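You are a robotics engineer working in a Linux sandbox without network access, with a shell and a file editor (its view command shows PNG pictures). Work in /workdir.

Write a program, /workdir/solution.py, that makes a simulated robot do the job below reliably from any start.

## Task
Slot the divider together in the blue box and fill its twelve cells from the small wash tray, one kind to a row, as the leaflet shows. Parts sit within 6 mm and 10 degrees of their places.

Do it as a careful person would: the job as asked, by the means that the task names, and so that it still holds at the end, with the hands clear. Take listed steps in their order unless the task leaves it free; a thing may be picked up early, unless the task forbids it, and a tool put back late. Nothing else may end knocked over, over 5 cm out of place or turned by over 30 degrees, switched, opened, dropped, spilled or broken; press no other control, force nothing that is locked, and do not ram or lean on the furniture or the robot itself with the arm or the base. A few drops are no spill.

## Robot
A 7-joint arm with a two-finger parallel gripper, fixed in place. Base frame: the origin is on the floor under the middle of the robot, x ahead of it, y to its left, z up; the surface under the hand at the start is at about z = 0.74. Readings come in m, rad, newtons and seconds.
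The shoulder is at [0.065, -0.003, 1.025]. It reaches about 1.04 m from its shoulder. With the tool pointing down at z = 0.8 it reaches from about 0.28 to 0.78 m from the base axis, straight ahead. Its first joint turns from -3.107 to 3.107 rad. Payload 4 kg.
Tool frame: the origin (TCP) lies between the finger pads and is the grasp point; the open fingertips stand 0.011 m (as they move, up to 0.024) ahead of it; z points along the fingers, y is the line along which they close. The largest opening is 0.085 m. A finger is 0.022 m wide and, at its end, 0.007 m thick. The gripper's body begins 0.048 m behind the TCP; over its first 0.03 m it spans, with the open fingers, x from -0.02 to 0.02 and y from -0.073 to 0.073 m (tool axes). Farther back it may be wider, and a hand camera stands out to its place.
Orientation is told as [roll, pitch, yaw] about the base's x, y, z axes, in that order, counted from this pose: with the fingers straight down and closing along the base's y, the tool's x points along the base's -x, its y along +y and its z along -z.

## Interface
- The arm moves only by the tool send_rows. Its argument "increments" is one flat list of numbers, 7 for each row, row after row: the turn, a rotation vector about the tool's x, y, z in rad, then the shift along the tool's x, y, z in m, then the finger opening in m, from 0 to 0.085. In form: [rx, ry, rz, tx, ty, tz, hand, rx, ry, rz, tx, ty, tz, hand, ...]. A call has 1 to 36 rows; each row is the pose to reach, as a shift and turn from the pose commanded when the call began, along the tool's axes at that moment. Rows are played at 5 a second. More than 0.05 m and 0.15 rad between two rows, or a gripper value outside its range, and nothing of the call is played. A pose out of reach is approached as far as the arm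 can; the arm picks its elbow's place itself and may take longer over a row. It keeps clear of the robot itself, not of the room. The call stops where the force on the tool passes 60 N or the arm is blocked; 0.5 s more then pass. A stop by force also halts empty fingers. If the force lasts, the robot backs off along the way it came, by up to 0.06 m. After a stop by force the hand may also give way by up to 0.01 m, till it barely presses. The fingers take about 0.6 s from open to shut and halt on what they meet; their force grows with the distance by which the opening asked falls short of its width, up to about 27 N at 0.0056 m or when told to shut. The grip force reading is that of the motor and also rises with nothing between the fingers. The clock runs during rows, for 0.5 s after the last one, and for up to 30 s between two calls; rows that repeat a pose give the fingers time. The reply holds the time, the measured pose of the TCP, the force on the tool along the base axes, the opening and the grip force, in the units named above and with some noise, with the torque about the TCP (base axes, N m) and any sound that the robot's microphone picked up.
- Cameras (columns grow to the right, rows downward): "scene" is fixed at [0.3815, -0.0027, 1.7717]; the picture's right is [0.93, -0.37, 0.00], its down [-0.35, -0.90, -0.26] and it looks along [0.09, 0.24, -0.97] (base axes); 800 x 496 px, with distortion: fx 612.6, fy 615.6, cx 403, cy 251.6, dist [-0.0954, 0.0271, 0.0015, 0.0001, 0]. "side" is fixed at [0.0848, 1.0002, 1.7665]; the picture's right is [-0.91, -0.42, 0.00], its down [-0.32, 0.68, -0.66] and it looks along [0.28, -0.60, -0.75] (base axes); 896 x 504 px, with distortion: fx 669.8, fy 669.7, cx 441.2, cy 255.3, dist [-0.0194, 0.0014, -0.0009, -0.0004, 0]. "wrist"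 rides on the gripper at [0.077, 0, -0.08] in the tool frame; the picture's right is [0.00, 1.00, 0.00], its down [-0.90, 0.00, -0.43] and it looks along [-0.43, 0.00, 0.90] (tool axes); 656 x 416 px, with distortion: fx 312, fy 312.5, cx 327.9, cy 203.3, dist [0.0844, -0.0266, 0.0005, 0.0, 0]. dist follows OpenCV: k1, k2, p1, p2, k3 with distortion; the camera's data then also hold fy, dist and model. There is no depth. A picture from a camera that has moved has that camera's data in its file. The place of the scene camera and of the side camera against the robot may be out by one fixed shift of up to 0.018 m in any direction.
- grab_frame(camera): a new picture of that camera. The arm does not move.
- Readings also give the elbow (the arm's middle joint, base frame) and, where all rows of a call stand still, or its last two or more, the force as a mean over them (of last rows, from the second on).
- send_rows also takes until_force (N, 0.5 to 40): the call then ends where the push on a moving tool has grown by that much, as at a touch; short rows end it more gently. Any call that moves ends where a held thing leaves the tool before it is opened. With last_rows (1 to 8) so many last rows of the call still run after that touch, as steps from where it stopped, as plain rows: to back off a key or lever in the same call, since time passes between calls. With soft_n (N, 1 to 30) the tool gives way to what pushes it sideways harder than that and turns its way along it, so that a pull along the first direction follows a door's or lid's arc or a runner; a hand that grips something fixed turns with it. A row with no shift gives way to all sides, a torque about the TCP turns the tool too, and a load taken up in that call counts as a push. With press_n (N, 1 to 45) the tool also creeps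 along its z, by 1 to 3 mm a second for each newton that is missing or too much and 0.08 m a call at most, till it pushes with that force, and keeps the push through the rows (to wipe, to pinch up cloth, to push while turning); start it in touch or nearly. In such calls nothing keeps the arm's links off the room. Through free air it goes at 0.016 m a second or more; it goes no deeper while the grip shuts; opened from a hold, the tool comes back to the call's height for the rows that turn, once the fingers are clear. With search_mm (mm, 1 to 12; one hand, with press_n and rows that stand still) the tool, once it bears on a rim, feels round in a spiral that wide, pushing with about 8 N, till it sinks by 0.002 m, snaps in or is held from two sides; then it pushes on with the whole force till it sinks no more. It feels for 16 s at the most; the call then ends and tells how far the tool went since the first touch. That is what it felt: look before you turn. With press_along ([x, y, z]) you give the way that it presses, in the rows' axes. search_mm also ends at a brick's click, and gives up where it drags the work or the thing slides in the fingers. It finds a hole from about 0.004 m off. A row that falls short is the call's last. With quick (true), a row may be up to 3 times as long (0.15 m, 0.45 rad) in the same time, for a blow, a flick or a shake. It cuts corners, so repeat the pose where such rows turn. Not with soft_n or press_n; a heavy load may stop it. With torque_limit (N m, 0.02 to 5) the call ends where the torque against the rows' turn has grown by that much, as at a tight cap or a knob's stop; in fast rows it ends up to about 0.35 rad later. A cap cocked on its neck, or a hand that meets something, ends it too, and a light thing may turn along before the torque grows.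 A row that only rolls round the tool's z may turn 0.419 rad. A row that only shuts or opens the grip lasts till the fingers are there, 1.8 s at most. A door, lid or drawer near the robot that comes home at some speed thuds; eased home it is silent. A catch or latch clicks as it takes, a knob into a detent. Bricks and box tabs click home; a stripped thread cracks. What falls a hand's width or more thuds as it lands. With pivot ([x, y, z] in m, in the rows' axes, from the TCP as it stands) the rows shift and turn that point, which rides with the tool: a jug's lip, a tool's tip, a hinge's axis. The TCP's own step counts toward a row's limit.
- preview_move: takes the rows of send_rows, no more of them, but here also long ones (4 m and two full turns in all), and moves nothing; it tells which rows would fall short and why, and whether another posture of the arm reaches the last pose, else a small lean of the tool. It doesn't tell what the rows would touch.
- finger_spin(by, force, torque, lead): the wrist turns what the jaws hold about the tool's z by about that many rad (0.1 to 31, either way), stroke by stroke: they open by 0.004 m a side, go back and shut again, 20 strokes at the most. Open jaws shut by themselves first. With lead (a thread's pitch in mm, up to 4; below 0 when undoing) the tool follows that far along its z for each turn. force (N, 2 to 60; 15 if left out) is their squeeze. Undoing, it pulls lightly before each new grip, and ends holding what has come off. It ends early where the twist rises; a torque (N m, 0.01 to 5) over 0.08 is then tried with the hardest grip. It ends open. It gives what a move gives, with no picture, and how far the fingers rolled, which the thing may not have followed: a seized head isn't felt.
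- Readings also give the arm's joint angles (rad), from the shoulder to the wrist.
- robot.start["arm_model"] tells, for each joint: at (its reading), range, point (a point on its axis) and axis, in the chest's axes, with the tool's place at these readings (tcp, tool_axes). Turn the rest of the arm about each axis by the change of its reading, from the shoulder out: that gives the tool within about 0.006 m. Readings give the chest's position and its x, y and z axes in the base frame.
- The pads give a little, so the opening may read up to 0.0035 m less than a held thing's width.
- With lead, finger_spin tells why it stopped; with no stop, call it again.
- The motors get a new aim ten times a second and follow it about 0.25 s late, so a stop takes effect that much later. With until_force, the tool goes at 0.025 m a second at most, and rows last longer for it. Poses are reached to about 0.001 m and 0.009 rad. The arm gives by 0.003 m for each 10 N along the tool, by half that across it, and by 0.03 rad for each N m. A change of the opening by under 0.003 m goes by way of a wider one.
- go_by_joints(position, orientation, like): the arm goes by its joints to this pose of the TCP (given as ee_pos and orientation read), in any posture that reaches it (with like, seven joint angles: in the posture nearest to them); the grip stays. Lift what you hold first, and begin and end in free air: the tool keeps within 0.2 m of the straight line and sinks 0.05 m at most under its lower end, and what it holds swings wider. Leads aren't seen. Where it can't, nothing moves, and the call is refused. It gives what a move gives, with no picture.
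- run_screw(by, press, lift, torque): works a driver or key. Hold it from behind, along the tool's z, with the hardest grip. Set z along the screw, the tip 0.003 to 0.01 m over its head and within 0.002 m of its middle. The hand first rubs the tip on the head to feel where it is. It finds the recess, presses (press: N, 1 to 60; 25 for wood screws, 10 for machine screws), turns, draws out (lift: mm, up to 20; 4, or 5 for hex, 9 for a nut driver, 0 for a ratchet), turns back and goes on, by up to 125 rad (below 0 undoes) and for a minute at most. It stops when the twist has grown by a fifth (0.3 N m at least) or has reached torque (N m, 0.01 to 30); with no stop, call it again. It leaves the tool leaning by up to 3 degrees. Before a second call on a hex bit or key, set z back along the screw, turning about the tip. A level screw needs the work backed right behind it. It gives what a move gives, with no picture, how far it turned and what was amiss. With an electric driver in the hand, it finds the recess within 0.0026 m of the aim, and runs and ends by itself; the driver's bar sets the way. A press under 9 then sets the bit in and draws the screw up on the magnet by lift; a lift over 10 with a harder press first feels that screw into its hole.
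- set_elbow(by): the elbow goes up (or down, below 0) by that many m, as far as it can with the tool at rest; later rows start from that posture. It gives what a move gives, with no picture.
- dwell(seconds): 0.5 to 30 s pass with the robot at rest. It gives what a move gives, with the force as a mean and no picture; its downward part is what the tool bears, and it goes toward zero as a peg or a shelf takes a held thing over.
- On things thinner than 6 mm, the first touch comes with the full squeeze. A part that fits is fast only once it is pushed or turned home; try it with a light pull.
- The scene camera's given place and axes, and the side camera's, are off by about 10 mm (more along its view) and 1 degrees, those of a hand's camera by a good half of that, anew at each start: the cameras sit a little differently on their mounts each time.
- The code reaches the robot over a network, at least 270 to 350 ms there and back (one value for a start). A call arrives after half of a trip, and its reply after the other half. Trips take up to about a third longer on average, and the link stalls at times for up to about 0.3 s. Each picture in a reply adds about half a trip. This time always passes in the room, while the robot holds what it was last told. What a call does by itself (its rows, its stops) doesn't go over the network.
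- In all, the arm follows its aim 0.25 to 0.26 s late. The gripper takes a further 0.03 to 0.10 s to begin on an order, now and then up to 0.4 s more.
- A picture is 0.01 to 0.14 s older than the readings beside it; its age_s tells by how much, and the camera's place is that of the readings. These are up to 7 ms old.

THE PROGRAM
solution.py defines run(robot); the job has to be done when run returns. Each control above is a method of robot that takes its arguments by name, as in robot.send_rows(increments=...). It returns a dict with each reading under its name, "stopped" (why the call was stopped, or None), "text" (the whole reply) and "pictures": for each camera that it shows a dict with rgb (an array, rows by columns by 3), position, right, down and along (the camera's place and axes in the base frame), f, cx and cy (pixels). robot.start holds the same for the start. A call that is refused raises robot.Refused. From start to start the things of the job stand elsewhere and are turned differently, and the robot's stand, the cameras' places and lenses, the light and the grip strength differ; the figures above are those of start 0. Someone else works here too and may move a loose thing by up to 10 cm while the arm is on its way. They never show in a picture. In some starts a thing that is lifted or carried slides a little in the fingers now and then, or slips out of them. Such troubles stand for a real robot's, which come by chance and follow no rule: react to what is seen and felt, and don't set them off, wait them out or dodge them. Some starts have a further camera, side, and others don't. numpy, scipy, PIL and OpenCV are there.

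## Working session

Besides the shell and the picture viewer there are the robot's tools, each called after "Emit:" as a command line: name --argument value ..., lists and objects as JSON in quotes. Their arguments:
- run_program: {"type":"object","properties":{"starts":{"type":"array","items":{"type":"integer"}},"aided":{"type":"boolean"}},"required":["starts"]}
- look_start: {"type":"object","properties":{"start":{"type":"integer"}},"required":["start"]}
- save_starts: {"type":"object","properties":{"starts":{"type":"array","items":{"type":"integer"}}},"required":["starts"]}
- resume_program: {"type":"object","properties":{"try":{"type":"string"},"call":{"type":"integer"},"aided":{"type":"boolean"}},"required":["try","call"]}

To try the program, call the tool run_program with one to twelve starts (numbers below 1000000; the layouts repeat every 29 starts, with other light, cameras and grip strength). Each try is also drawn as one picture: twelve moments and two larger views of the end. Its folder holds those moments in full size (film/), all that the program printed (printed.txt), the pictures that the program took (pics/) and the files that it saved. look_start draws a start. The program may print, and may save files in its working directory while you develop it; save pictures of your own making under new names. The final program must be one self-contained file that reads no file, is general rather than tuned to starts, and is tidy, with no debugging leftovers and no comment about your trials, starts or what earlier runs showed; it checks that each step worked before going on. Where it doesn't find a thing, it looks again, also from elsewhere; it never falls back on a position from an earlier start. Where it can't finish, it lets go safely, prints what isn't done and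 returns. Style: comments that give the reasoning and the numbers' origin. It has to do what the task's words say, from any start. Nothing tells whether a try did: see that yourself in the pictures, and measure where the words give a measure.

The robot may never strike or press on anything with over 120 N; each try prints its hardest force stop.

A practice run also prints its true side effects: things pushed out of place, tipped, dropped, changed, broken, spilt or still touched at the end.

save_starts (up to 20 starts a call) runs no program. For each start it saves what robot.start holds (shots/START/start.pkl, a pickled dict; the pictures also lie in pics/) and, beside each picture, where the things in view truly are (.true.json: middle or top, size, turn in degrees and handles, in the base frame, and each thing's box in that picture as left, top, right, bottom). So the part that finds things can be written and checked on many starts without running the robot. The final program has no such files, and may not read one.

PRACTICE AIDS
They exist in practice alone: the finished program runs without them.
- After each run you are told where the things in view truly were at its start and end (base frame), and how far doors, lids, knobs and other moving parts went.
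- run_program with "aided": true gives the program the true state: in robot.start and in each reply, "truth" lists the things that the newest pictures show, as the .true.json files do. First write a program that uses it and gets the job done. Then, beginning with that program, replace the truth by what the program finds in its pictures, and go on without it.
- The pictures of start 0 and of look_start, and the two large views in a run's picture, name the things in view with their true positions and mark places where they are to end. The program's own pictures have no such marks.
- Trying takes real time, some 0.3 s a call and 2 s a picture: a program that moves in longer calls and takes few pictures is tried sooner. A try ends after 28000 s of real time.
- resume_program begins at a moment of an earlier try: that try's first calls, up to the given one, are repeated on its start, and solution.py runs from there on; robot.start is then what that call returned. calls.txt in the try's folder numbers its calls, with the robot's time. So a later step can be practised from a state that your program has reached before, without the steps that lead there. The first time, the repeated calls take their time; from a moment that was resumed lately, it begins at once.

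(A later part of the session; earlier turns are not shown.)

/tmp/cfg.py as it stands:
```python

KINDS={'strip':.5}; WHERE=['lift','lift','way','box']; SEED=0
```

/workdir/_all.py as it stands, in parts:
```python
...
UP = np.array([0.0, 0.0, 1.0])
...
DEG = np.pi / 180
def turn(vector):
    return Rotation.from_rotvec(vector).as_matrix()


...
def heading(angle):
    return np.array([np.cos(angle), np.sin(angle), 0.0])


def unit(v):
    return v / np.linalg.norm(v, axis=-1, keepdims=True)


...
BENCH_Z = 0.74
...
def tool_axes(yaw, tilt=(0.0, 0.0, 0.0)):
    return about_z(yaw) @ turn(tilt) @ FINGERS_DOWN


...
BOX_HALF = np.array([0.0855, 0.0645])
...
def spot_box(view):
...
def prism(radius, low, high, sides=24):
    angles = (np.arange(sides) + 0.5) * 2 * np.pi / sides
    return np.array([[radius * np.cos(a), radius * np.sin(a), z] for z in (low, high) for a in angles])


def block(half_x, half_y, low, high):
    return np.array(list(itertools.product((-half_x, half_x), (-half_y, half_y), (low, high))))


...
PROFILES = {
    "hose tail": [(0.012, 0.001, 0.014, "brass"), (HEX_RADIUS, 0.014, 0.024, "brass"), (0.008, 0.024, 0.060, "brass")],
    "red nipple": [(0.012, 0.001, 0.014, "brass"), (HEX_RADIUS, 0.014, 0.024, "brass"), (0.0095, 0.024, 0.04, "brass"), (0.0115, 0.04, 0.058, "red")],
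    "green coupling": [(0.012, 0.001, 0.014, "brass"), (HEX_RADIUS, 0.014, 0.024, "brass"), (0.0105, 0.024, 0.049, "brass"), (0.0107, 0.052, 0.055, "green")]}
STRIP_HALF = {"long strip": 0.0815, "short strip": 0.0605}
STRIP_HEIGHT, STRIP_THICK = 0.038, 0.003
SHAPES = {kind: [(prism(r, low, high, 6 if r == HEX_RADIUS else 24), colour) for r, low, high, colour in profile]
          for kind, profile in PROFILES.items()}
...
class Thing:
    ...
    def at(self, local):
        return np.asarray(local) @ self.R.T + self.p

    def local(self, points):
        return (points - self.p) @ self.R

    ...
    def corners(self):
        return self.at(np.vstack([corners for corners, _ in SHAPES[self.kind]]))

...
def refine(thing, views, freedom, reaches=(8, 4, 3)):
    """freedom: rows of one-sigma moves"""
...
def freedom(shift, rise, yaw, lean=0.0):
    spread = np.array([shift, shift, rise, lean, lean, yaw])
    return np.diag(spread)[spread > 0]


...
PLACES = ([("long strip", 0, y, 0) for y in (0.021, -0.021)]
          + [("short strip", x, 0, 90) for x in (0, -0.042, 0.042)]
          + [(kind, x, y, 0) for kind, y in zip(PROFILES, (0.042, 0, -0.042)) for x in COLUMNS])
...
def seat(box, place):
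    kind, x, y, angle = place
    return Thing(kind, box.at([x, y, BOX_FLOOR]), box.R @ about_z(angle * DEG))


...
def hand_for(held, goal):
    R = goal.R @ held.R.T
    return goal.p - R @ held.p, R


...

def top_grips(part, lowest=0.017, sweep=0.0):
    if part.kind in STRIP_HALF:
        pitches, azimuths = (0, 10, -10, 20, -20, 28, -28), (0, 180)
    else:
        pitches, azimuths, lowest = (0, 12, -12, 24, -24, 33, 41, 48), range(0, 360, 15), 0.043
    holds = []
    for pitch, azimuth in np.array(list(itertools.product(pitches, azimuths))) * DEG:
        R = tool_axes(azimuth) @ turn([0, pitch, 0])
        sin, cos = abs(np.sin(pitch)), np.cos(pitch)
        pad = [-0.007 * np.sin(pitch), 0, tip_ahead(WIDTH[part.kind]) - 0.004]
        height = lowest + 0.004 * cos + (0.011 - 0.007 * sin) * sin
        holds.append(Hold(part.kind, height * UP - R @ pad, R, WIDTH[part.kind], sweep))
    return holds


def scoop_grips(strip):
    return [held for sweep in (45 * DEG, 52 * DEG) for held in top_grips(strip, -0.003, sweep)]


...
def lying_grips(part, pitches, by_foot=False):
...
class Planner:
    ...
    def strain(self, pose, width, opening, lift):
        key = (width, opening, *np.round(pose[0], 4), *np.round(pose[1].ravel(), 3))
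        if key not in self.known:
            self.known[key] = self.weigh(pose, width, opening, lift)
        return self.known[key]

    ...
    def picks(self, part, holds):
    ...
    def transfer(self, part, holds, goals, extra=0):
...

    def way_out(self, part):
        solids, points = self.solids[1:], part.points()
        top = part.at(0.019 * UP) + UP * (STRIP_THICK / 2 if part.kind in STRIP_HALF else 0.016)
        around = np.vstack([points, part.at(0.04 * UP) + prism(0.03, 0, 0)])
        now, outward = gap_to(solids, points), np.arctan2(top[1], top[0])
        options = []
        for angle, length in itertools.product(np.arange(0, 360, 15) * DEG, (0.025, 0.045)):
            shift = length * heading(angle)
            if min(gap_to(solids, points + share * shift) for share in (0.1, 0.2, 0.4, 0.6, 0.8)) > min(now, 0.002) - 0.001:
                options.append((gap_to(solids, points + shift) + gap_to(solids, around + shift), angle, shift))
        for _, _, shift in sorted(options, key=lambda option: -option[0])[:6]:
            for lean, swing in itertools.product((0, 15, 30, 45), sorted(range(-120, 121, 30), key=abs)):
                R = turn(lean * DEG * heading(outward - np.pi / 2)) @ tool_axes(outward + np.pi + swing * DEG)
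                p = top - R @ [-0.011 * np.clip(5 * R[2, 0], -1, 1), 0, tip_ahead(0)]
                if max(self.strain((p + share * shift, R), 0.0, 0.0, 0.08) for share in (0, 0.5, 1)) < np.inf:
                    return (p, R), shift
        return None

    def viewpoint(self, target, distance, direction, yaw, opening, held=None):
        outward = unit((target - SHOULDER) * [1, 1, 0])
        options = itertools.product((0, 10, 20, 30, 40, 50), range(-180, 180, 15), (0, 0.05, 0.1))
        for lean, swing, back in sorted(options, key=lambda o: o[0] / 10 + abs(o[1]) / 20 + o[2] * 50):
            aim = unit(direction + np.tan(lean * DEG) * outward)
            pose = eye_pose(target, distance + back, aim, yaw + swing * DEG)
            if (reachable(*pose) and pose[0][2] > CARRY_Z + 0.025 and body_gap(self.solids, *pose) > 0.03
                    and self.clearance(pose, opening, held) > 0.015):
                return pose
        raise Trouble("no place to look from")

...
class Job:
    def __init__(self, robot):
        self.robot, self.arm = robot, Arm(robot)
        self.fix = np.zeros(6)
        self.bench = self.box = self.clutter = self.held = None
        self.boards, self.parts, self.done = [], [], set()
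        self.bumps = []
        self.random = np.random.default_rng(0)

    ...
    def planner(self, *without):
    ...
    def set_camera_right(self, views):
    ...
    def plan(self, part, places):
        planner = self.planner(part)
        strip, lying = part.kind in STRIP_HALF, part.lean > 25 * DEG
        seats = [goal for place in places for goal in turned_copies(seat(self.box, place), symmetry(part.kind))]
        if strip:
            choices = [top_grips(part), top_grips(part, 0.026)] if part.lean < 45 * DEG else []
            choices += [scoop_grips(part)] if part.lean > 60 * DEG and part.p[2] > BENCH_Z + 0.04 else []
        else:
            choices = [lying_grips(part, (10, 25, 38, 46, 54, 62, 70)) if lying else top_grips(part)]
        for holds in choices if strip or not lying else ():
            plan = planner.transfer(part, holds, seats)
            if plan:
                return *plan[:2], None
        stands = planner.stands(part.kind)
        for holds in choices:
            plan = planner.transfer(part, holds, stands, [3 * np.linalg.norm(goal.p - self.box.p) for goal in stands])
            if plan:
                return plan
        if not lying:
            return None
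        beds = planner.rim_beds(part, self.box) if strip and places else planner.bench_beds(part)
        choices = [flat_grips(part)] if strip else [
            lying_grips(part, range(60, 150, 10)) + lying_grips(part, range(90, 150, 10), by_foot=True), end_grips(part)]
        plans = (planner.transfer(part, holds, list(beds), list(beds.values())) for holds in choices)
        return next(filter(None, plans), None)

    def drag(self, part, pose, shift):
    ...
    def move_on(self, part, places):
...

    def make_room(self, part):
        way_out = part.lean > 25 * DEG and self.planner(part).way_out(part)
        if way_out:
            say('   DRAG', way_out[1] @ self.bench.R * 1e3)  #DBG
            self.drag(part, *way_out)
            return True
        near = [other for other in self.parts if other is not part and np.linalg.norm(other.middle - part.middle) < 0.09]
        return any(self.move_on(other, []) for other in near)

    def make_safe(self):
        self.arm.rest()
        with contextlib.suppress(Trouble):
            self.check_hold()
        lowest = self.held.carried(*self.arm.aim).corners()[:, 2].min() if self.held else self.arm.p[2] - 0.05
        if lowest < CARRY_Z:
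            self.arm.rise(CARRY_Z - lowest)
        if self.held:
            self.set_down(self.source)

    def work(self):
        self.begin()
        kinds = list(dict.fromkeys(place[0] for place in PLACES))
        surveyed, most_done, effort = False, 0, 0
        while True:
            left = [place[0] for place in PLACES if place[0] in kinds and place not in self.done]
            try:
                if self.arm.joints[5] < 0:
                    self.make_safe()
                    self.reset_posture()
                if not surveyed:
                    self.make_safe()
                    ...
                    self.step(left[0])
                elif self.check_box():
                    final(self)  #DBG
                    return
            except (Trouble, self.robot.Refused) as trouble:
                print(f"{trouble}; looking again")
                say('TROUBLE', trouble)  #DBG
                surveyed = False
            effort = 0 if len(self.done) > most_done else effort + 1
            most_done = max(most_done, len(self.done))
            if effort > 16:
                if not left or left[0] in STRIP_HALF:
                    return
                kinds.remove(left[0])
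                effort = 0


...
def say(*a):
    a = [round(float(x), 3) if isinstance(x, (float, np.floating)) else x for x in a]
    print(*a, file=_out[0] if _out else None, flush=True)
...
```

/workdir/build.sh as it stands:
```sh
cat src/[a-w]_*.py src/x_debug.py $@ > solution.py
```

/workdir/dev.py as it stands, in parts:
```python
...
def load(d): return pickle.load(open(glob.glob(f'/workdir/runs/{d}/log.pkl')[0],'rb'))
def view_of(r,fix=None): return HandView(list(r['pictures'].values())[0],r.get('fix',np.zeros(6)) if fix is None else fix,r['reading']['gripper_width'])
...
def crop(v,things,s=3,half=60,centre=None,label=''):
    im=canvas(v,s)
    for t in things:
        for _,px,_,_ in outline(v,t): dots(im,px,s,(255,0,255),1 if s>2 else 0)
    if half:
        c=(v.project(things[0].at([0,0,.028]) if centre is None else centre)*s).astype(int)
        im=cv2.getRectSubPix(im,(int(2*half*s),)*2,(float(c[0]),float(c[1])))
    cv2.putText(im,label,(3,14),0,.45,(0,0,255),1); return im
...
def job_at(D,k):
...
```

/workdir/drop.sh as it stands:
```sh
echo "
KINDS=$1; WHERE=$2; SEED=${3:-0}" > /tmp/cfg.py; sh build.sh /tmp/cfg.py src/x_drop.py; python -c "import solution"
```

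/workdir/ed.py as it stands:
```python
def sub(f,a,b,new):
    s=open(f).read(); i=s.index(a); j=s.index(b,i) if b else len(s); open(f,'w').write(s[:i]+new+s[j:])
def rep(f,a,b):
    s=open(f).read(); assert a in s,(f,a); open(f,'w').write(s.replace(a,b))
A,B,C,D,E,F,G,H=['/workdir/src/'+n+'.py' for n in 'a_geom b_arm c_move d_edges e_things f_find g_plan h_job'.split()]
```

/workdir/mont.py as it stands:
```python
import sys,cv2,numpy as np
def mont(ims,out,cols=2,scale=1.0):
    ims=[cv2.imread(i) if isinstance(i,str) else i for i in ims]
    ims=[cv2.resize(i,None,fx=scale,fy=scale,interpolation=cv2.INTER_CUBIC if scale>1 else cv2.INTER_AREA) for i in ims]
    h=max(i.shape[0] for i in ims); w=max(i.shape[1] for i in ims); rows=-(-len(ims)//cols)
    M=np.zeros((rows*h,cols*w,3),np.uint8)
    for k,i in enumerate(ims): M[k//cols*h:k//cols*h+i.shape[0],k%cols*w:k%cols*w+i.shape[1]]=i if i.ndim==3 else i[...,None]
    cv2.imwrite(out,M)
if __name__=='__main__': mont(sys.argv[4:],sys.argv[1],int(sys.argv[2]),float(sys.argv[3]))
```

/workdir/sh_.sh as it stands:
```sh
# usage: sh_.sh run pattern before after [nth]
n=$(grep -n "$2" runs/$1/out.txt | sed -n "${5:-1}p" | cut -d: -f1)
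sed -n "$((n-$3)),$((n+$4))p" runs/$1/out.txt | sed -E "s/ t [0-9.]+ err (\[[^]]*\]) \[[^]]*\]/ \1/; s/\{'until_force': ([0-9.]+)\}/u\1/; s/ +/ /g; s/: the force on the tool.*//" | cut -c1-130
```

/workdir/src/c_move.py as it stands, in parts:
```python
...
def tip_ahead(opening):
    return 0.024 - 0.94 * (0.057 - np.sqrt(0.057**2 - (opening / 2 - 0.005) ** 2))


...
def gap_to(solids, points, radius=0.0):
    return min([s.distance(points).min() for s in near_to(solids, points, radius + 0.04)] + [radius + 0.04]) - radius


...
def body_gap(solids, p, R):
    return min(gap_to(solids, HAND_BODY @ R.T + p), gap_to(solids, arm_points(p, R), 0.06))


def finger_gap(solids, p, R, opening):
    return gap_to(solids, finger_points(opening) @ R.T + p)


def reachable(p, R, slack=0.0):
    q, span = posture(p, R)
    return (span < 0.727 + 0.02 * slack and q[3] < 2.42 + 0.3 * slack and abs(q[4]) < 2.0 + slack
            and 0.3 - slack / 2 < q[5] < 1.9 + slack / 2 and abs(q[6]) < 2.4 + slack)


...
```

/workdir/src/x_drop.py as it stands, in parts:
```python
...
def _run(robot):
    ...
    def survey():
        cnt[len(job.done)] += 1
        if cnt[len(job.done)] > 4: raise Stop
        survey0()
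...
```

```bash
cd /workdir; python sumup.py 023 | cut -c1-900
```

```text
023_start19 S 0 {l2, s3} [] | B:short | H:red[-0.1 -0.2  0. ][-0.1 -0.2  0. ]t33 | H:green[-0.5  0.5  0. ][-0.5  0.5  0. ]t9 | FINAL 15 worst mm/yaw/tilt [1.59 2.   0.  ]
023_start21 S 0 {s3, l2} [] | !a part does not sit as it should | S 7 {h2} [] | H:red[ 2.3  0.8 12. ][ 2.3  0.8 12. ]t0 | !a red nipple slipped | S 11 {r2} [(red nipple, 30)] | !no red nipple can be taken | S 11 {r2} [(red nipple, 30)] | !no red nipple can be taken | S 11 {r2} [(red nipple, 30)] | !no red nipple can be taken | S 11 {r2, g4} [(red nipple, 30)] | !no red nipple can be taken | S 11 {r2} [(red nipple, 30)] | !no red nipple can be taken | S 11 {r2} [(red nipple, 30)] | !no red nipple can be taken | S 11 {r2} [(red nipple, 30)] | !no red nipple can be taken | S 11 {r2} [(red nipple, 30)] | !no red nipple can be taken | S 11 {r2} [(red nipple, 30)] | !no green coupling can be taken | S 11 {r2, g4} [(red nipple, 30)] | !no green coupling can be taken | S 11 {r2} [(red nipple, 30)] | !no green coupling can be taken | S 11 {r2, g4} [(red nipple, 30)] | !no green coupling can be ta
023_start22 S 0 {l2, s3} [] | B:long | B:long | !a red nipple slipped | S 11 {r2, g4} [(red nipple, 96)] | nolook | via:red | via:red | FINAL 15 worst mm/yaw/tilt [3.37 3.   0.  ]
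023_start23 S 0 {l2, s3} [] | B:long | FINAL 15 worst mm/yaw/tilt [2.04 6.   0.  ]
023_start24 S 0 {l2, s3} [] | B:long | H:red[1.5 1.1 2.6][1.5 1.1 2.6]t0 | FINAL 15 worst mm/yaw/tilt [3.19 1.   0.  ]
023_start25 S 0 {s3, l2} [] | B:short | !a hose tail slipped | S 6 {h3} [(hose tail, 100)] | via:hose | via:hose | via:hose | !a hose tail slipped | S 8 {h1} [(hose tail, 102)] | via:hose | FINAL 15 worst mm/yaw/tilt [2.54 4.   0.  ]
023_start26 S 0 {l2, s3} [] | H:green[-0.5 -0.8 -0. ][-0.5 -0.8 -0. ]t8 | FINAL 15 worst mm/yaw/tilt [2.56 2.   0.  ]
```

```bash
cd /workdir && python sumup.py 014 015 | grep -o "^[0-9_a-z]*\|B:[a-z]*" | tr '\n' ' '; echo; for r in 19 22 23 24 25; do grep -B12 BLOCKED runs/023_start$r/out.txt | grep -E "hold|box \[|lean|BLOCK" | cut -c1-150; done; sh sh_.sh 023_start21 "does not sit" 22 0 | grep -v "play\|pic"; sh sh_.sh 023_start21 "slipped" 24 0
```

```text
014_start1 014_start2 014_start4 014_start6 014_start7 014_start17 015_start1 015_start9 015_start10 B:short B:short 015_start11 015_start12 015_start13 B:short 015_start14 B:short 015_start15 B:long B:long 
   hold [0.22 0.16 0.  ] 0.989 T[-0.1 -0.4  0.4] 0.1 tilt 0 T[ 0.1 -0.4  0.4] 0.1 tilt 0
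   box [ 0.02 -0.36  0.  ] 0.001 0.983 T[-0.4  0.1  0. ] 0.1 tilt 0
   lean [ 0.   -0.22 38.3 ] [-2.08  1.14  1.8 ] [ 0.01 -0.11  0.08]
   BLOCKED [ 0.07  1.   -0.  ]
   hold [-0.66 -0.53  0.12] 0.975 T[-0.2 -0.1  0.8] 0.1 tilt 0 T[-0.4  0.7  0.8] 0.1 tilt 0
   box [-1.08 -0.01  0.  ] -0.138 0.995 T[-2.   1.1  0. ] 0.0 tilt 0
   lean [ 0.14 -0.64 37.5 ] [-2.53  0.52  2.04] [ 0.01 -0.09  0.03]
   BLOCKED [ 1.   -0.01 -0.  ]
   hold [-0.73 -0.53  0.13] 0.702 T[ 0.2 -0.3  0.4] 0.0 tilt 1 T[-0.   0.6  0.4] 0.0 tilt 1
   box [-0.7   0.07  0.  ] -0.001 0.995 T[-1.5  1.2  0. ] -0.0 tilt 0
   lean [-0.85  0.44 36.1 ] [-1.45  0.17  2.28] [-0.01 -0.16  0.  ]
   BLOCKED [ 1.   -0.06 -0.  ]
   hold [-0.21 -0.27  0.04] 1.0 T[-0.7  0.4  1.1] -0.3 tilt 0 T[-0.6  0.7  1.1] -0.3 tilt 0
   box [-0.56  0.13  0.  ] 0.016 0.99 T[-1.7  1.2  0. ] -0.3 tilt 0
   lean [-0.48 -0.64 38.1 ] [-0.27  0.11  1.49] [-0.02 -0.07 -0.07]
   lean [-0.54 -0.72 36.  ] [-1.35  0.17  1.54] [ 0.03 -0.1   0.  ]
   BLOCKED [ 0.98  0.2  -0.  ]
   hold [ 1.12 -0.48 -0.2 ] 0.863 T[-0.3  0.2  0.3] -0.2 tilt 0 T[ 0.9 -0.1  0.3] -0.2 tilt 0
   box [-0.1  -0.08  0.  ] 0.03 0.995 T[-0.7  0.6  0. ] -0.3 tilt 0
   lean [-0.02 -0.18 38.2 ] [-2.66  0.36  1.98] [-0.   -0.03  0.04]
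   BLOCKED [ 0.99 -0.12 -0.  ]
   hold [ 0.25 -0.07  0.  ] 0.583 T[ 0.2 -1.2  0.5] 0.0 tilt 0 T[ 0.3 -1.   0.5] 0.0 tilt 0
   box [-0.14 -0.1   0.  ] 0.003 0.976 T[ 0.1 -0.8  0. ] 0.3 tilt 0
   lean [-0.41 -0.39 38.  ] [0.52 0.34 1.95] [ 0.02  0.12 -0.01]
   BLOCKED [ 0.07  1.   -0.  ]
 box [-0.19 -0.03 0. ] -0.015 0.981 T[-0.2 -0.4 0. ] -0.3 tilt 0
 seated? ('hose tail', 0.063, 0.042, 0) [ 0.03 -0.1 0. ] 10.826 0.819 T[ 0.4 -1. 0. ] 1.5 tilt 0
 box [-0.59 0.28 0. ] -0.005 0.945 T[-0.6 0.2 0. ] -0.3 tilt 0
 box [ 0.58 -0.21 0. ] 0.003 0.98 T[-0.2 -0.3 0. ] -0.3 tilt 0
 box [0.42 0.04 0. ] -0.002 0.981 T[ 0.2 -0.5 0. ] -0.3 tilt 0
 seated? ('hose tail', 0.021, 0.042, 0) [-0.48 -0.39 0. ] 1.191 0.861 T[-0.1 0.1 -0. ] 0.9 tilt 0
 seated? ('hose tail', -0.021, 0.042, 0) [ 0.04 -0.49 0. ] 0.122 0.868 T[ 0.1 -0.1 0. ] 0.8 tilt 0
 seated? ('hose tail', 0.063, 0.042, 0) [-0.84 0.19 0. ] 8.149 0.819 T[ 0.1 -0.4 -0. ] -1.2 tilt 0
TROUBLE a part does not sit as it should
 play 19 u3 [1.8 0.49 6.9 ] z 0.813 F [-0.3 0.1 1. ] w 0.023 stopped in row 18
 play 4 [0. 0. 0.] z 0.813 F [-0.5 -0.9 -0.2] w 0.031 
 play 5 u12 [-1.2 -0.2 0.8] z 0.834 F [-0.1 0.7 0.1] w 0.031 
 play 4 [-0.4 -0.1 1.07] z 0.889 F [-0.1 0.2 -0.2] w 0.031 
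 play 3 [-1.39 -0.98 0.3 ] z 0.938 F [-0.4 -1.1 0.5] w 0.031 
 pic 72 done
 box [-0.11 0.05 0. ] 0.006 0.977 T[-0. -0.4 0. ] -0.3 tilt 0
 seated? ('red nipple', 0.021, 0, 0) [1.2 0.76 0. ] 0.349 0.789 T[0.5 0.1 0. ] 2.1 tilt 0
== red nipple [0.78 0.39 0.74] 0
 plan pitch 24 0.043 via None
 play 11 [0.12 0.98 0.82] z 0.891 F [ 0.8 0.1 -0.5] w 0.043 
 pic 73 above
 above [0.3 0.74 0. ] -0.704 0.795 0.771 T[0.5 0.5 0. ] -0.0 tilt 0
 play 4 [-0.56 1.41 0.72] z 0.85 F [-0.1 0.2 0.2] w 0.043 
 play 9 u4.0 [-0.26 0.01 1.12] z 0.81 F [-0.1 0.6 0.8] w 0.043 
 play 1 u4.0 [-0.66 0.01 -0.08] z 0.809 F [0.6 0.5 0.1] w 0.043 
 play 4 [-0.76 0.01 -0.18] z 0.809 F [-0.3 1.2 0.1] w 0.022 
 play 6 u12 [ 1.44 0.21 -0.38] z 0.834 F [-0.4 -0.3 -1.3] w 0.022 
 play 4 [ 0.94 0.81 -0.8 ] z 0.889 F [-0.7 1.4 -0.6] w 0.022 
 play 12 [ 0.46 -0.33 -1.85] z 0.911 F [ 0. 0.5 -1.5] w 0.022 
 pic 74 hover
 hold [0. 0. 0.] 0.178 T[ 2.3 0.8 12. ] -0.2 tilt 0 T[ 2.3 0.8 12. ] -0.2 tilt 0
 box [0.06 0.31 0. ] 0.006 0.988 T[ 0.2 -0.1 0. ] -0.3 tilt 0
 play 5 [ 0.78 0.53 -0.5 ] z 0.889 F [ 0.1 -0.3 0.6] w 0.0 stopped in row 5: the held thing left the tool; th
TROUBLE a red nipple slipped from the fingers
```

```bash
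cd /workdir && sh sh_.sh 023_start21 "can be taken" 5 0; cat > t55.py <<'EOF'
from dev import *
D=load('023_start21'); k=[i for i,r in enumerate(D['log']) if r['tag']=='inspect' and i>75][2]; j=job_at(D,k); j.bumps=[]
part=[p for p in j.parts if p.lean>.3][0]; P=j.planner(part)
print(j.box.local(part.p),part.R[:,2]@j.box.R)
for name,holds in (('top',top_grips(part)),('lying',lying_grips(part,(10,25,38,46,54,62,70)))):
    G=np.array([[reachable(*hand_for(h,part)),body_gap(P.everything,*hand_for(h,part))*1e3,*[finger_gap(P.solids,*hand_for(h,part),h.width+m)*1e3 for m in (.009,.001)]] for h in holds])
    G=G[G[:,0]>0]; print(name,len(P.picks(part,holds)),G[np.argsort(-G[:,2])[:4]])
mont([crop(view_of(D['log'][i],j.fix),[part],3,90) for i in (k-2,k-1,k)],'/tmp/m.png',3,1)
EOF
python t55.py
```

```text
 play 15 [ 0.43 0.19 -0.69] z 0.861 F [-0.4 0.1 0.5] w 0.01 
 pic 91 inspect
 play 15 [ 0.48 0.42 -0.69] z 0.861 F [-0.2 -0.5 0.4] w 0.01 
 pic 92 inspect
 inspect [0.49 0.44 0.75] 30.61 0.77 0.423 T[-0. -1.4 -1.5] -3.8 tilt 30
TROUBLE no red nipple can be taken
[ 0.07 -0.01  0.01] [-0.33  0.38  0.86]
top 0 [[ 1.   15.53 -0.93 -0.9 ]
 [ 1.    2.92 -1.63 -2.3 ]
 [ 1.   18.66 -1.71 -1.09]
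 [ 1.   14.98 -1.74 -1.41]]
lying 0 [[ 1.   26.26 -1.28 -0.97]
 [ 1.   40.   -1.28 -0.97]
 [ 1.   40.   -1.35 -1.27]
 [ 1.   32.84 -1.35 -1.27]]
```

View /tmp/m.png

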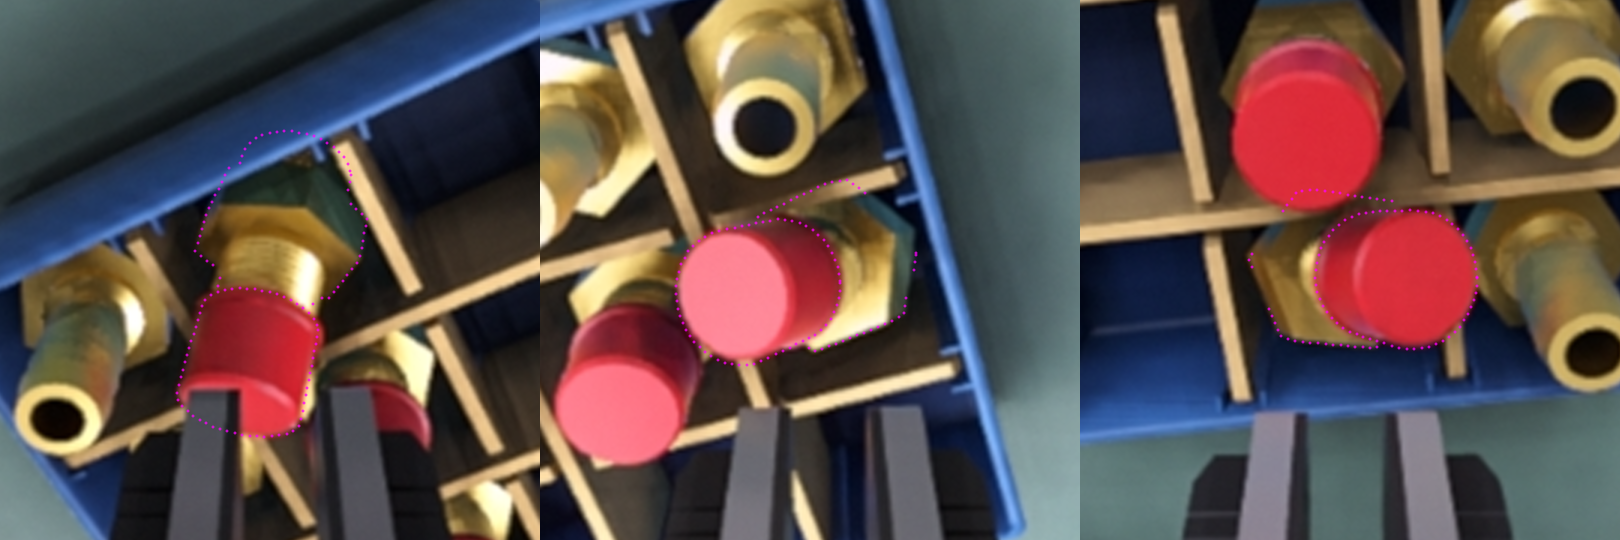

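```bash
cd /workdir && cat > p.py <<'EOF'
from ed import *
sub(G,'def top_grips','    holds = []','''def top_grips(part, lowest, sweep=0.0):
    if part.kind in STRIP_HALF:
        pitches, azimuths = (0, 10, -10, 20, -20, 28, -28), (0, 180)
    else:
        pitches, azimuths = (0, 12, -12, 24, -24, 33, 41, 48), range(0, 360, 15)
''')
sub(H,'''        if strip:
            choices = [top_grips''','        stands = planner','''        choices = [top_grips(part, lowest) for lowest in ((0.017, 0.026) if strip else (0.043, 0.049)) if part.lean < 50 * DEG]
        if strip and part.lean > 60 * DEG and part.p[2] > BENCH_Z + 0.04:
            choices.append(scoop_grips(part))
        for holds in choices if strip or not lying else ():
            plan = planner.transfer(part, holds, seats)
            if plan:
                return *plan[:2], None
        if lying and not strip:
            choices.append(lying_grips(part, (10, 25, 38, 46, 54, 62, 70)))
''')
sub(G,'    def way_out','    def viewpoint','''    def ways_out(self, part):
        solids, points = self.solids[1:], part.points()
        around = np.vstack([points, part.at(0.04 * UP) + prism(0.03, 0, 0)])
        least = min(gap_to(solids, points), 0.002) - 0.001
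        shifts = [length * heading(angle * DEG) for angle in range(0, 360, 15) for length in (0.025, 0.045)]
        shifts = [shift for shift in shifts
                  if all(gap_to(solids, points + share * shift) > least for share in (0.1, 0.2, 0.4, 0.6, 0.8))]
        return sorted(shifts, key=lambda shift: -gap_to(solids, points + shift) - gap_to(solids, around + shift))[:6]

    def stroke(self, part):
        if part.kind in PROFILES and part.lean < 50 * DEG:
            top, shifts = max(part.corners(), key=lambda point: point[2]), [-0.012 * unit(part.R[:, 2] * [1, 1, 0])]
        else:
            top = part.at(0.019 * UP) + UP * (STRIP_THICK / 2 if part.kind in STRIP_HALF else 0.016)
            shifts = self.ways_out(part)
        outward = np.arctan2(top[1], top[0])
        for shift, lean, swing in itertools.product(shifts, (0, 15, 30, 45), sorted(range(-120, 121, 30), key=abs)):
            R = turn(lean * DEG * heading(outward - np.pi / 2)) @ tool_axes(outward + np.pi + swing * DEG)
            p = top - R @ [-0.011 * np.clip(5 * R[2, 0], -1, 1), 0, tip_ahead(0)]
            if max(self.strain((p + share * shift, R), 0.0, 0.0, 0.08) for share in (0, 0.5, 1)) < np.inf:
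                return (p, R), shift
        return None

''')
sub(H,'    def make_room','    def make_safe','''    def make_room(self, part):
        stroke = part.lean > 15 * DEG and self.effort % 4 < 3 and self.planner(part).stroke(part)
        if stroke:
            say('   DRAG', stroke[1] @ self.bench.R * 1e3)  #DBG
            self.drag(part, *stroke)
            return True
        seated = {seat(self.box, place): place for place in self.done if place[0] in PROFILES}
        apart = {other: np.linalg.norm(other.at(0.04 * UP) - part.at(0.04 * UP)) for other in [*self.parts, *seated]}
        for other in sorted((other for other in apart if 0 < apart[other] < 0.09), key=apart.get):
            if other in seated:
                self.done.remove(seated[other])
                self.parts.append(other)
            if self.move_on(other, []):
                return True
        return False

''')
rep(H,'surveyed, most_done, effort = False, 0, 0','surveyed, most_done = False, 0')
rep(H,'''            effort = 0 if len(self.done) > most_done else effort + 1''','''            self.effort = 0 if len(self.done) > most_done else self.effort + 1''')
rep(H,'if effort > 16','if self.effort > 24')
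rep(H,'                effort = 0','                self.effort = 0')
rep(H,'        self.bumps = []\n        self.random','        self.bumps, self.effort = [], 0\n        self.random')
EOF
python p.py; cat > t55.py <<'EOF'
from dev import *
import re
D=load('023_start21'); k=[i for i,r in enumerate(D['log']) if r['tag']=='inspect' and i>75][2]; j=job_at(D,k); j.bumps=[]
part=[p for p in j.parts if p.lean>.3][0]; P=j.planner(part)
print(j.plan(part,[PLACES[12]]),P.stroke(part))
for d in sorted(glob.glob('runs/015*')+glob.glob('runs/023*')):
    E=np.array([m.split() for m in re.findall(r'   box .*T\[([^\]]*)\]',open(d+'/out.txt').read())],float)
    if len(E): print(d[5:],np.sqrt((E[:,:2]**2).sum(1).mean()).round(2),np.linalg.norm(E,axis=1).max().round(1),end='; ')
EOF
python t55.py
```

```text
None ((array([0.48, 0.46, 0.83]), array([[ 0.72,  0.69,  0.  ],
       [ 0.69, -0.72,  0.  ],
       [ 0.  ,  0.  , -1.  ]])), array([ 0.  , -0.01, -0.  ]))
015_start1 1.56 8.3; 015_start10 0.68 1.2; 015_start11 0.78 1.9; 015_start12 0.56 1.5; 015_start13 1.6 6.9; 015_start14 0.43 1.3; 015_start15 0.48 0.9; 023_start19 0.49 1.0; 023_start21 4.26 26.1; 023_start22 1.56 3.9; 023_start23 1.16 2.1; 023_start24 0.57 1.6; 023_start25 4.05 27.4; 023_start26 0.83 2.1; 
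```

```bash
cd /workdir && cat > t56.py <<'EOF'
from dev import *
import dev
say=dev.say=lambda *a:None
for run in ('023_start22','023_start23','023_start26'):
  D=load(run)
  for h in (.046,.0448):
    SHAPES['box']=[(block(*BOX_HALF,0.002,h),'blue')]
    V=[view_of(r,np.zeros(6)) for r in D['log'][:13] if r['tag'] in('survey','box')]
    j=job_at(D,13); j.done=set(); j.set_camera_right(V); E=[]
    for r in D['log'][10:50]:
        if r['tag'] in('hover','done','box'):
            t=[t for t in r['reading']['truth'] if 'box' in t['name']][0]
            b=refine(Thing(*r['box']),[view_of(r,j.fix)],freedom(.003,0,.02),(7,4,3)); E.append((b.p-t['centre'])[:2]*1e3)
    print(run,h,j.fix*1e3,np.sqrt(np.median(np.square(E).sum(1))).round(2))
  print(np.array(E).T.round(1))
  print(np.array([(refine(j.box,[v],freedom(.003,0,.02),(7,4,3)).p-j.box.p)[:2]*1e3 for v in V if spot_box(v) is not None]).T.round(1))
EOF
python t56.py
```

```text
023_start22 0.046 [ 7.12 -4.72 -8.53  1.83  7.78 -9.18] 1.29
023_start22 0.0448 [ 7.17 -5.51 -7.36 -0.01  7.54 -9.05] 1.43
[[ 14.3  11.2  12.3  -2.   -1.2  -1.   -1.6  -1.5  -0.8  -0.9  -1.1  -1.1  -1.4  -1.2  -1.4  -1.2  -1.2  -1.5  -1.3  -1.2  -1.6  -2.1  -1.6  -1.2  -1.1]
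 [-10.7  -9.8 -10.1   1.1   1.    0.7   1.2   1.2   1.2   0.2   0.3   0.4   0.3   0.2   0.3   0.4   0.4   0.3   0.3   1.    0.6  -0.1   0.8   0.1   0.3]]
[[ 0.  -0.1  0.1  0.1 -0.1 -0.  -0.1 -0.2]
 [ 0.3 -0.  -0.2  0.1  0.  -0.  -0.2  0.2]]
023_start23 0.046 [ 0.09 -2.26  0.86  1.11 10.95  5.07] 1.0
023_start23 0.0448 [ 0.06 -3.03  2.04 -0.29 11.11  3.83] 1.1
[[-19.8 -23.1 -16.3  -1.6  -1.4  -1.7  -0.5  -0.6  -0.4  -0.9  -0.9  -1.2  -1.   -1.   -0.9  -1.1  -0.8  -0.9  -1.1  -1.1  -0.1  -0.5  -0.7  -1. ]
 [-15.8 -10.6 -12.5   0.7   0.7   1.2   1.    0.8   0.3   0.2   0.2  -0.4  -0.3  -0.6  -0.3  -0.5  -0.4  -0.3   0.9  -0.1  -0.6  -0.4  -0.4  -0.6]]
[[-0.5  0.2 -0.3 -0.1 -0.3 -0.   0.1 -0.3]
 [-0.1  0.1  0.2  0.1 -0.9  0.1 -0.1  0.2]]
023_start26 0.046 [ 1.29  0.61  6.88 10.63  7.07 -1.5 ] 0.58
023_start26 0.0448 [ 1.33 -0.26  7.99  8.79  6.83 -1.3 ] 0.68
[[ -2.2  -5.7  -7.4  -0.    0.    0.3  -0.2  -0.6  -0.9  -0.9  -0.5  -0.7  -0.3  -0.4  -0.6  -0.   -0.3   0.2   0.3   1.1   0.2  -0.2  -0.1  -1.6]
 [-11.5 -15.5  -6.2  -0.7   0.2   0.2  -0.4  -0.6   0.2   0.2   0.1   0.1  -0.5  -0.5  -0.6  -0.7  -0.4  -0.5  -0.7  -0.6  -0.2  -0.6  -0.6   0.8]]
[[-0.4  0.1 -0.5 -0.1  0.  -0.4  0.2  0. ]
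 [ 0.2 -0.   0.6  0.2  0.   0.5 -0.1 -0.1]]
```

```bash
cd /workdir && sed -i 's/cnt\[len(job.done)\] > 4/cnt[len(job.done)] > 3/; s/    say(.RESULT., len(job.done))/    say("RESULT", len(job.done))/' src/x_drop.py && sh drop.sh "{'fit':.4}" "['lift','lift','way','box','box']" 0
```

```text
(no output)
```

Emit:
run_program --starts '[27,28,9,21]' --aided true

```text
start 27: the program ran to its end; ended at 1300 s after 631 calls; force stops 0; side effects: none; picture: runs/024_start27/film.png
truly, at the start (base frame, m): blue divider box middle [0.448, 0.393, 0.763], turned -46.0 degrees; long divider strip middle [0.311, 0.581, 0.771], turned -41.0 degrees; long divider strip middle [0.286, 0.552, 0.771], turned -41.0 degrees; short divider strip middle [0.261, 0.524, 0.771], turned -41.0 degrees; short divider strip middle [0.237, 0.495, 0.771], turned -41.0 degrees; short divider strip middle [0.212, 0.466, 0.771], turned -41.0 degrees; brass hose tail middle [0.591, 0.195, 0.776], turned 161.0 degrees; brass hose tail middle [0.264, 0.335, 0.77], turned 169.0 degrees; brass hose tail middle [0.632, 0.005, 0.77], turned -14.0 degrees; brass hose tail middle [0.399, 0.243, 0.77], turned -48.0 degrees; red capped nipple middle [0.341, 0.311, 0.769], turned -69.0 degrees; red capped nipple middle [0.715, 0.282, 0.769], turned -58.0 degrees; red capped nipple middle [0.519, 0.282, 0.769], turned 9.0 degrees; red capped nipple middle [0.788, 0.167, 0.769], turned -49.0 degrees; green collared coupling middle [0.694, 0.115, 0.768], turned -105.0 degrees; green collared coupling middle [0.789, 0.33, 0.768], turned 105.0 degrees
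truly, at the end (base frame, m): blue divider box middle [0.449, 0.396, 0.763], turned -46.0 degrees; long divider strip middle [0.464, 0.411, 0.765], turned -46.0 degrees; long divider strip middle [0.435, 0.381, 0.765], turned -46.0 degrees; short divider strip middle [0.479, 0.366, 0.765], turned -136.0 degrees; short divider strip middle [0.449, 0.396, 0.765], turned -135.0 degrees; short divider strip middle [0.42, 0.426, 0.765], turned -136.0 degrees; brass hose tail middle [0.489, 0.412, 0.778], turned 79.0 degrees; brass hose tail middle [0.465, 0.439, 0.776], turned -103.0 degrees; brass hose tail middle [0.52, 0.384, 0.776], turned 133.0 degrees; brass hose tail middle [0.435, 0.47, 0.776], turned 15.0 degrees; red capped nipple middle [0.341, 0.311, 0.769], turned -69.0 degrees; red capped nipple middle [0.715, 0.282, 0.769], turned -58.0 degrees; red capped nipple middle [0.519, 0.282, 0.769], turned 9.0 degrees; red capped nipple middle [0.788, 0.167, 0.769], turned -49.0 degrees; green collared coupling middle [0.707, 0.066, 0.768], turned -105.0 degrees; green collared coupling middle [0.789, 0.33, 0.768], turned 105.0 degrees

start 28: the program ran to its end; ended at 1374 s after 679 calls; force stops 0; side effects: none; picture: runs/024_start28/film.png
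truly, at the start (base frame, m): blue divider box middle [0.418, 0.406, 0.763], turned 131.0 degrees; long divider strip middle [0.298, 0.565, 0.771], turned -54.0 degrees; long divider strip middle [0.267, 0.543, 0.771], turned -54.0 degrees; short divider strip middle [0.236, 0.521, 0.771], turned -54.0 degrees; short divider strip middle [0.205, 0.499, 0.771], turned -54.0 degrees; short divider strip middle [0.174, 0.476, 0.771], turned -54.0 degrees; brass hose tail middle [0.297, 0.315, 0.77], turned -3.0 degrees; brass hose tail middle [0.696, 0.345, 0.77], turned 88.0 degrees; brass hose tail middle [0.567, -0.02, 0.77], turned 116.0 degrees; brass hose tail middle [0.656, 0.059, 0.77], turned -33.0 degrees; red capped nipple middle [0.788, 0.346, 0.769], turned -46.0 degrees; red capped nipple middle [0.468, 0.076, 0.769], turned -173.0 degrees; red capped nipple middle [0.388, 0.274, 0.769], turned -124.0 degrees; red capped nipple middle [0.386, 0.124, 0.769], turned 88.0 degrees; green collared coupling middle [0.733, 0.117, 0.768], turned -169.0 degrees; green collared coupling middle [0.591, 0.272, 0.774], turned 160.0 degrees
truly, at the end (base frame, m): blue divider box middle [0.418, 0.406, 0.763], turned 131.0 degrees; long divider strip middle [0.434, 0.419, 0.765], turned -49.0 degrees; long divider strip middle [0.402, 0.392, 0.765], turned -49.0 degrees; short divider strip middle [0.39, 0.437, 0.765], turned -139.0 degrees; short divider strip middle [0.418, 0.405, 0.765], turned -138.0 degrees; short divider strip middle [0.446, 0.374, 0.765], turned -139.0 degrees; brass hose tail middle [0.464, 0.418, 0.776], turned 13.0 degrees; brass hose tail middle [0.49, 0.386, 0.776], turned -49.0 degrees; brass hose tail middle [0.438, 0.449, 0.776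], turned -170.0 degrees; brass hose tail middle [0.41, 0.481, 0.776], turned 12.0 degrees; red capped nipple middle [0.377, 0.452, 0.775], turned 11.0 degrees; red capped nipple middle [0.457, 0.358, 0.775], turned -170.0 degrees; red capped nipple middle [0.431, 0.389, 0.775], turned -109.0 degrees; red capped nipple middle [0.403, 0.42, 0.775], turned 132.0 degrees; green collared coupling middle [0.345, 0.425, 0.774], turned 69.0 degrees; green collared coupling middle [0.429, 0.331, 0.774], turned -109.0 degrees

start 9: the program ran to its end; ended at 1075 s after 557 calls; force stops 0; side effects: none; picture: runs/024_start9/film.png
truly, at the start (base frame, m): blue divider box middle [0.509, 0.128, 0.763], turned 179.0 degrees; long divider strip middle [0.519, 0.343, 0.771], turned -102.0 degrees; long divider strip middle [0.482, 0.35, 0.771], turned -102.0 degrees; short divider strip middle [0.445, 0.358, 0.771], turned -102.0 degrees; short divider strip middle [0.408, 0.366, 0.771], turned -102.0 degrees; short divider strip middle [0.37, 0.374, 0.771], turned -102.0 degrees; brass hose tail middle [0.448, -0.281, 0.77], turned -55.0 degrees; brass hose tail middle [0.468, -0.017, 0.77], turned -157.0 degrees; brass hose tail middle [0.677, -0.241, 0.77], turned 131.0 degrees; brass hose tail middle [0.364, 0.146, 0.77], turned 174.0 degrees; red capped nipple middle [0.407, 0.004, 0.769], turned 95.0 degrees; red capped nipple middle [0.581, -0.244, 0.769], turned 0.0 degrees; red capped nipple middle [0.382, 0.226, 0.769], turned -85.0 degrees; red capped nipple middle [0.56, -0.184, 0.775], turned 102.0 degrees; green collared coupling middle [0.336, 0.006, 0.768], turned 112.0 degrees; green collared coupling middle [0.349, -0.277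, 0.768], turned 13.0 degrees
truly, at the end (base frame, m): blue divider box middle [0.508, 0.131, 0.763], turned 179.0 degrees; long divider strip middle [0.507, 0.151, 0.765], turned 179.0 degrees; long divider strip middle [0.507, 0.109, 0.765], turned 179.0 degrees; short divider strip middle [0.549, 0.129, 0.765], turned -91.0 degrees; short divider strip middle [0.507, 0.13, 0.765], turned -91.0 degrees; short divider strip middle [0.466, 0.131, 0.765], turned -91.0 degrees; brass hose tail middle [0.446, 0.176, 0.776], turned 180.0 degrees; brass hose tail middle [0.529, 0.171, 0.776], turned 0.0 degrees; brass hose tail middle [0.595, -0.319, 0.753], turned -15.0 degrees; brass hose tail middle [0.488, 0.173, 0.776], turned -121.0 degrees; red capped nipple middle [0.407, 0.004, 0.769], turned 95.0 degrees; red capped nipple middle [0.581, -0.244, 0.769], turned 0.0 degrees; red capped nipple middle [0.382, 0.226, 0.769], turned -85.0 degrees; red capped nipple middle [0.56, -0.184, 0.775], turned 102.0 degrees; green collared coupling middle [0.336, 0.006, 0.768], turned 112.0 degrees; green collared coupling middle [0.349, -0.277, 0.768], turned 13.0 degrees

start 21: the program ran to its end; ended at 2117 s after 1017 calls; force stops 0; side effects: none; picture: runs/024_start21/film.png
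truly, at the start (base frame, m): blue divider box middle [0.432, 0.483, 0.763], turned 150.0 degrees; long divider strip middle [0.326, 0.649, 0.771], turned -68.0 degrees; long divider strip middle [0.291, 0.635, 0.771], turned -68.0 degrees; short divider strip middle [0.256, 0.621, 0.771], turned -68.0 degrees; short divider strip middle [0.22, 0.607, 0.771], turned -68.0 degrees; short divider strip middle [0.185, 0.593, 0.771], turned -68.0 degrees; brass hose tail middle [0.359, 0.348, 0.77], turned 38.0 degrees; brass hose tail middle [0.317, 0.388, 0.77], turned -51.0 degrees; brass hose tail middle [0.665, 0.263, 0.776], turned 141.0 degrees; brass hose tail middle [0.686, 0.2, 0.77], turned 137.0 degrees; red capped nipple middle [0.424, 0.24, 0.769], turned 44.0 degrees; red capped nipple middle [0.828, 0.318, 0.769], turned -173.0 degrees; red capped nipple middle [0.481, 0.208, 0.769], turned -46.0 degrees; red capped nipple middle [0.778, 0.386, 0.769], turned 162.0 degrees; green collared coupling middle [0.745, 0.173, 0.768], turned -135.0 degrees; green collared coupling middle [0.627, 0.378, 0.774], turned 160.0 degrees
truly, at the end (base frame, m): blue divider box middle [0.432, 0.482, 0.763], turned 150.0 degrees; long divider strip middle [0.443, 0.5, 0.765], turned 150.0 degrees; long divider strip middle [0.421, 0.463, 0.765], turned 150.0 degrees; short divider strip middle [0.468, 0.461, 0.765], turned -120.0 degrees; short divider strip middle [0.432, 0.482, 0.765], turned -120.0 degrees; short divider strip middle [0.396, 0.503, 0.765], turned -120.0 degrees; brass hose tail middle [0.471, 0.507, 0.776], turned 29.0 degrees; brass hose tail middle [0.434, 0.53, 0.776], turned -30.0 degrees; brass hose tail middle [0.507, 0.486, 0.776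], turned 146.0 degrees; brass hose tail middle [0.399, 0.549, 0.776], turned 90.0 degrees; red capped nipple middle [0.414, 0.491, 0.775], turned 90.0 degrees; red capped nipple middle [0.376, 0.515, 0.775], turned 150.0 degrees; red capped nipple middle [0.451, 0.473, 0.775], turned 149.0 degrees; red capped nipple middle [0.487, 0.448, 0.775], turned 150.0 degrees; green collared coupling middle [0.464, 0.416, 0.774], turned 29.0 degrees; green collared coupling middle [0.357, 0.476, 0.774], turned -150.0 degrees
```

```bash
cd /workdir; python sumup.py 024 | sed 's/ nipple//g; s/ coupling//g; s/ tail//g' | cut -c1-1500
```

```text
024_start9 !the box was moved | S 0 {l2, s3} [] | B:long | B:short | H:hose[0.6 1.7 5.4][0.6 1.7 5.4]t0 | DROP hose box | !a hose slipped | S 6 {h2} [] | B:hose | B:hose | B:hose | B:hose | B:hose | B:hose | B:hose | !a hose does not go in | S 7 {h2} [] | DROP hose lift | !a hose slipped | S 8 {h1} [(hose, 100)] | nolook | nolook | !no good view of a hose | S 8 {h1} [(hose, 100)] | nolook | nolook | !no good view of a hose | S 8 {h1} [(hose, 101)] | nolook | nolook | !no good view of a hose | RESULT 8
024_start21 S 0 {l2, s3} [] | !a short slipped | S 2 {s3} [] | DROP hose box | !a hose slipped | S 6 {h3} [] | DROP hose lift | !a hose slipped | S 8 {h1} [(hose, 98)] | DRAG [11.63 43.47  0.  ] | via:green | via:hose | via:hose | DROP red way | !a red slipped | S 10 {r3} [(red, 97)] | via:red | !a red cannot be set down there | S 12 {r1} [(red, 97)] | via:red | DROP green way | !a green slipped | S 13 {g4} [(green, 98)] | DROP green way | !a green slipped | S 14 {g3} [(green, 96), (green, 98)] | via:green | via:green | DROP green box | !a green slipped | S 15 {g2} [(green, 97), (green, 56)] | via:green | via:green | via:green | FINAL 15 worst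 mm/yaw/tilt [2.54 4.   1.  ] | RESULT 17
024_start27 S 0 {l2, s3} [] | !a long slipped | S 0 {g3, s3, l2} [(long, 92)] | via:long | H:long[-0.6  1.1  2.8][-0.3 -0.4  2.8]t0 | DROP hose box | !a hose slipped | S 5 {h4} [] | DROP hose box | !a hose slipped | S 6 {g3, h3} [] | !a hose slipped | S 6 {h3, g4} [] | DROP hose lift | !a hose slipped | S 7 {h2} [(hose, 57)] | via:hose | DROP hose box | !a hose slipped | S 8 {g4} [] | !no hose can be taken | S 8 {g3, h1} [(hose, 18)] | !the fingers met something beside a hose | !the arm fell short of a pose | RESULT 8
024_start28 S 0 {l2, s3} [] | B:long | DROP hose lift | !a hose slipped | S 8 {r4} [] | !no hose can be taken | S 8 {h1} [(hose, 92)] | via:hose | via:hose | via:hose | DROP red lift | !a red slipped | S 10 {r3} [(red, 97)] | via:red | via:red | !the fingers missed a green | S 16 {g1} [] | FINAL 15 worst mm/yaw/tilt [2.38 2.   0.  ] | RESULT 17
```

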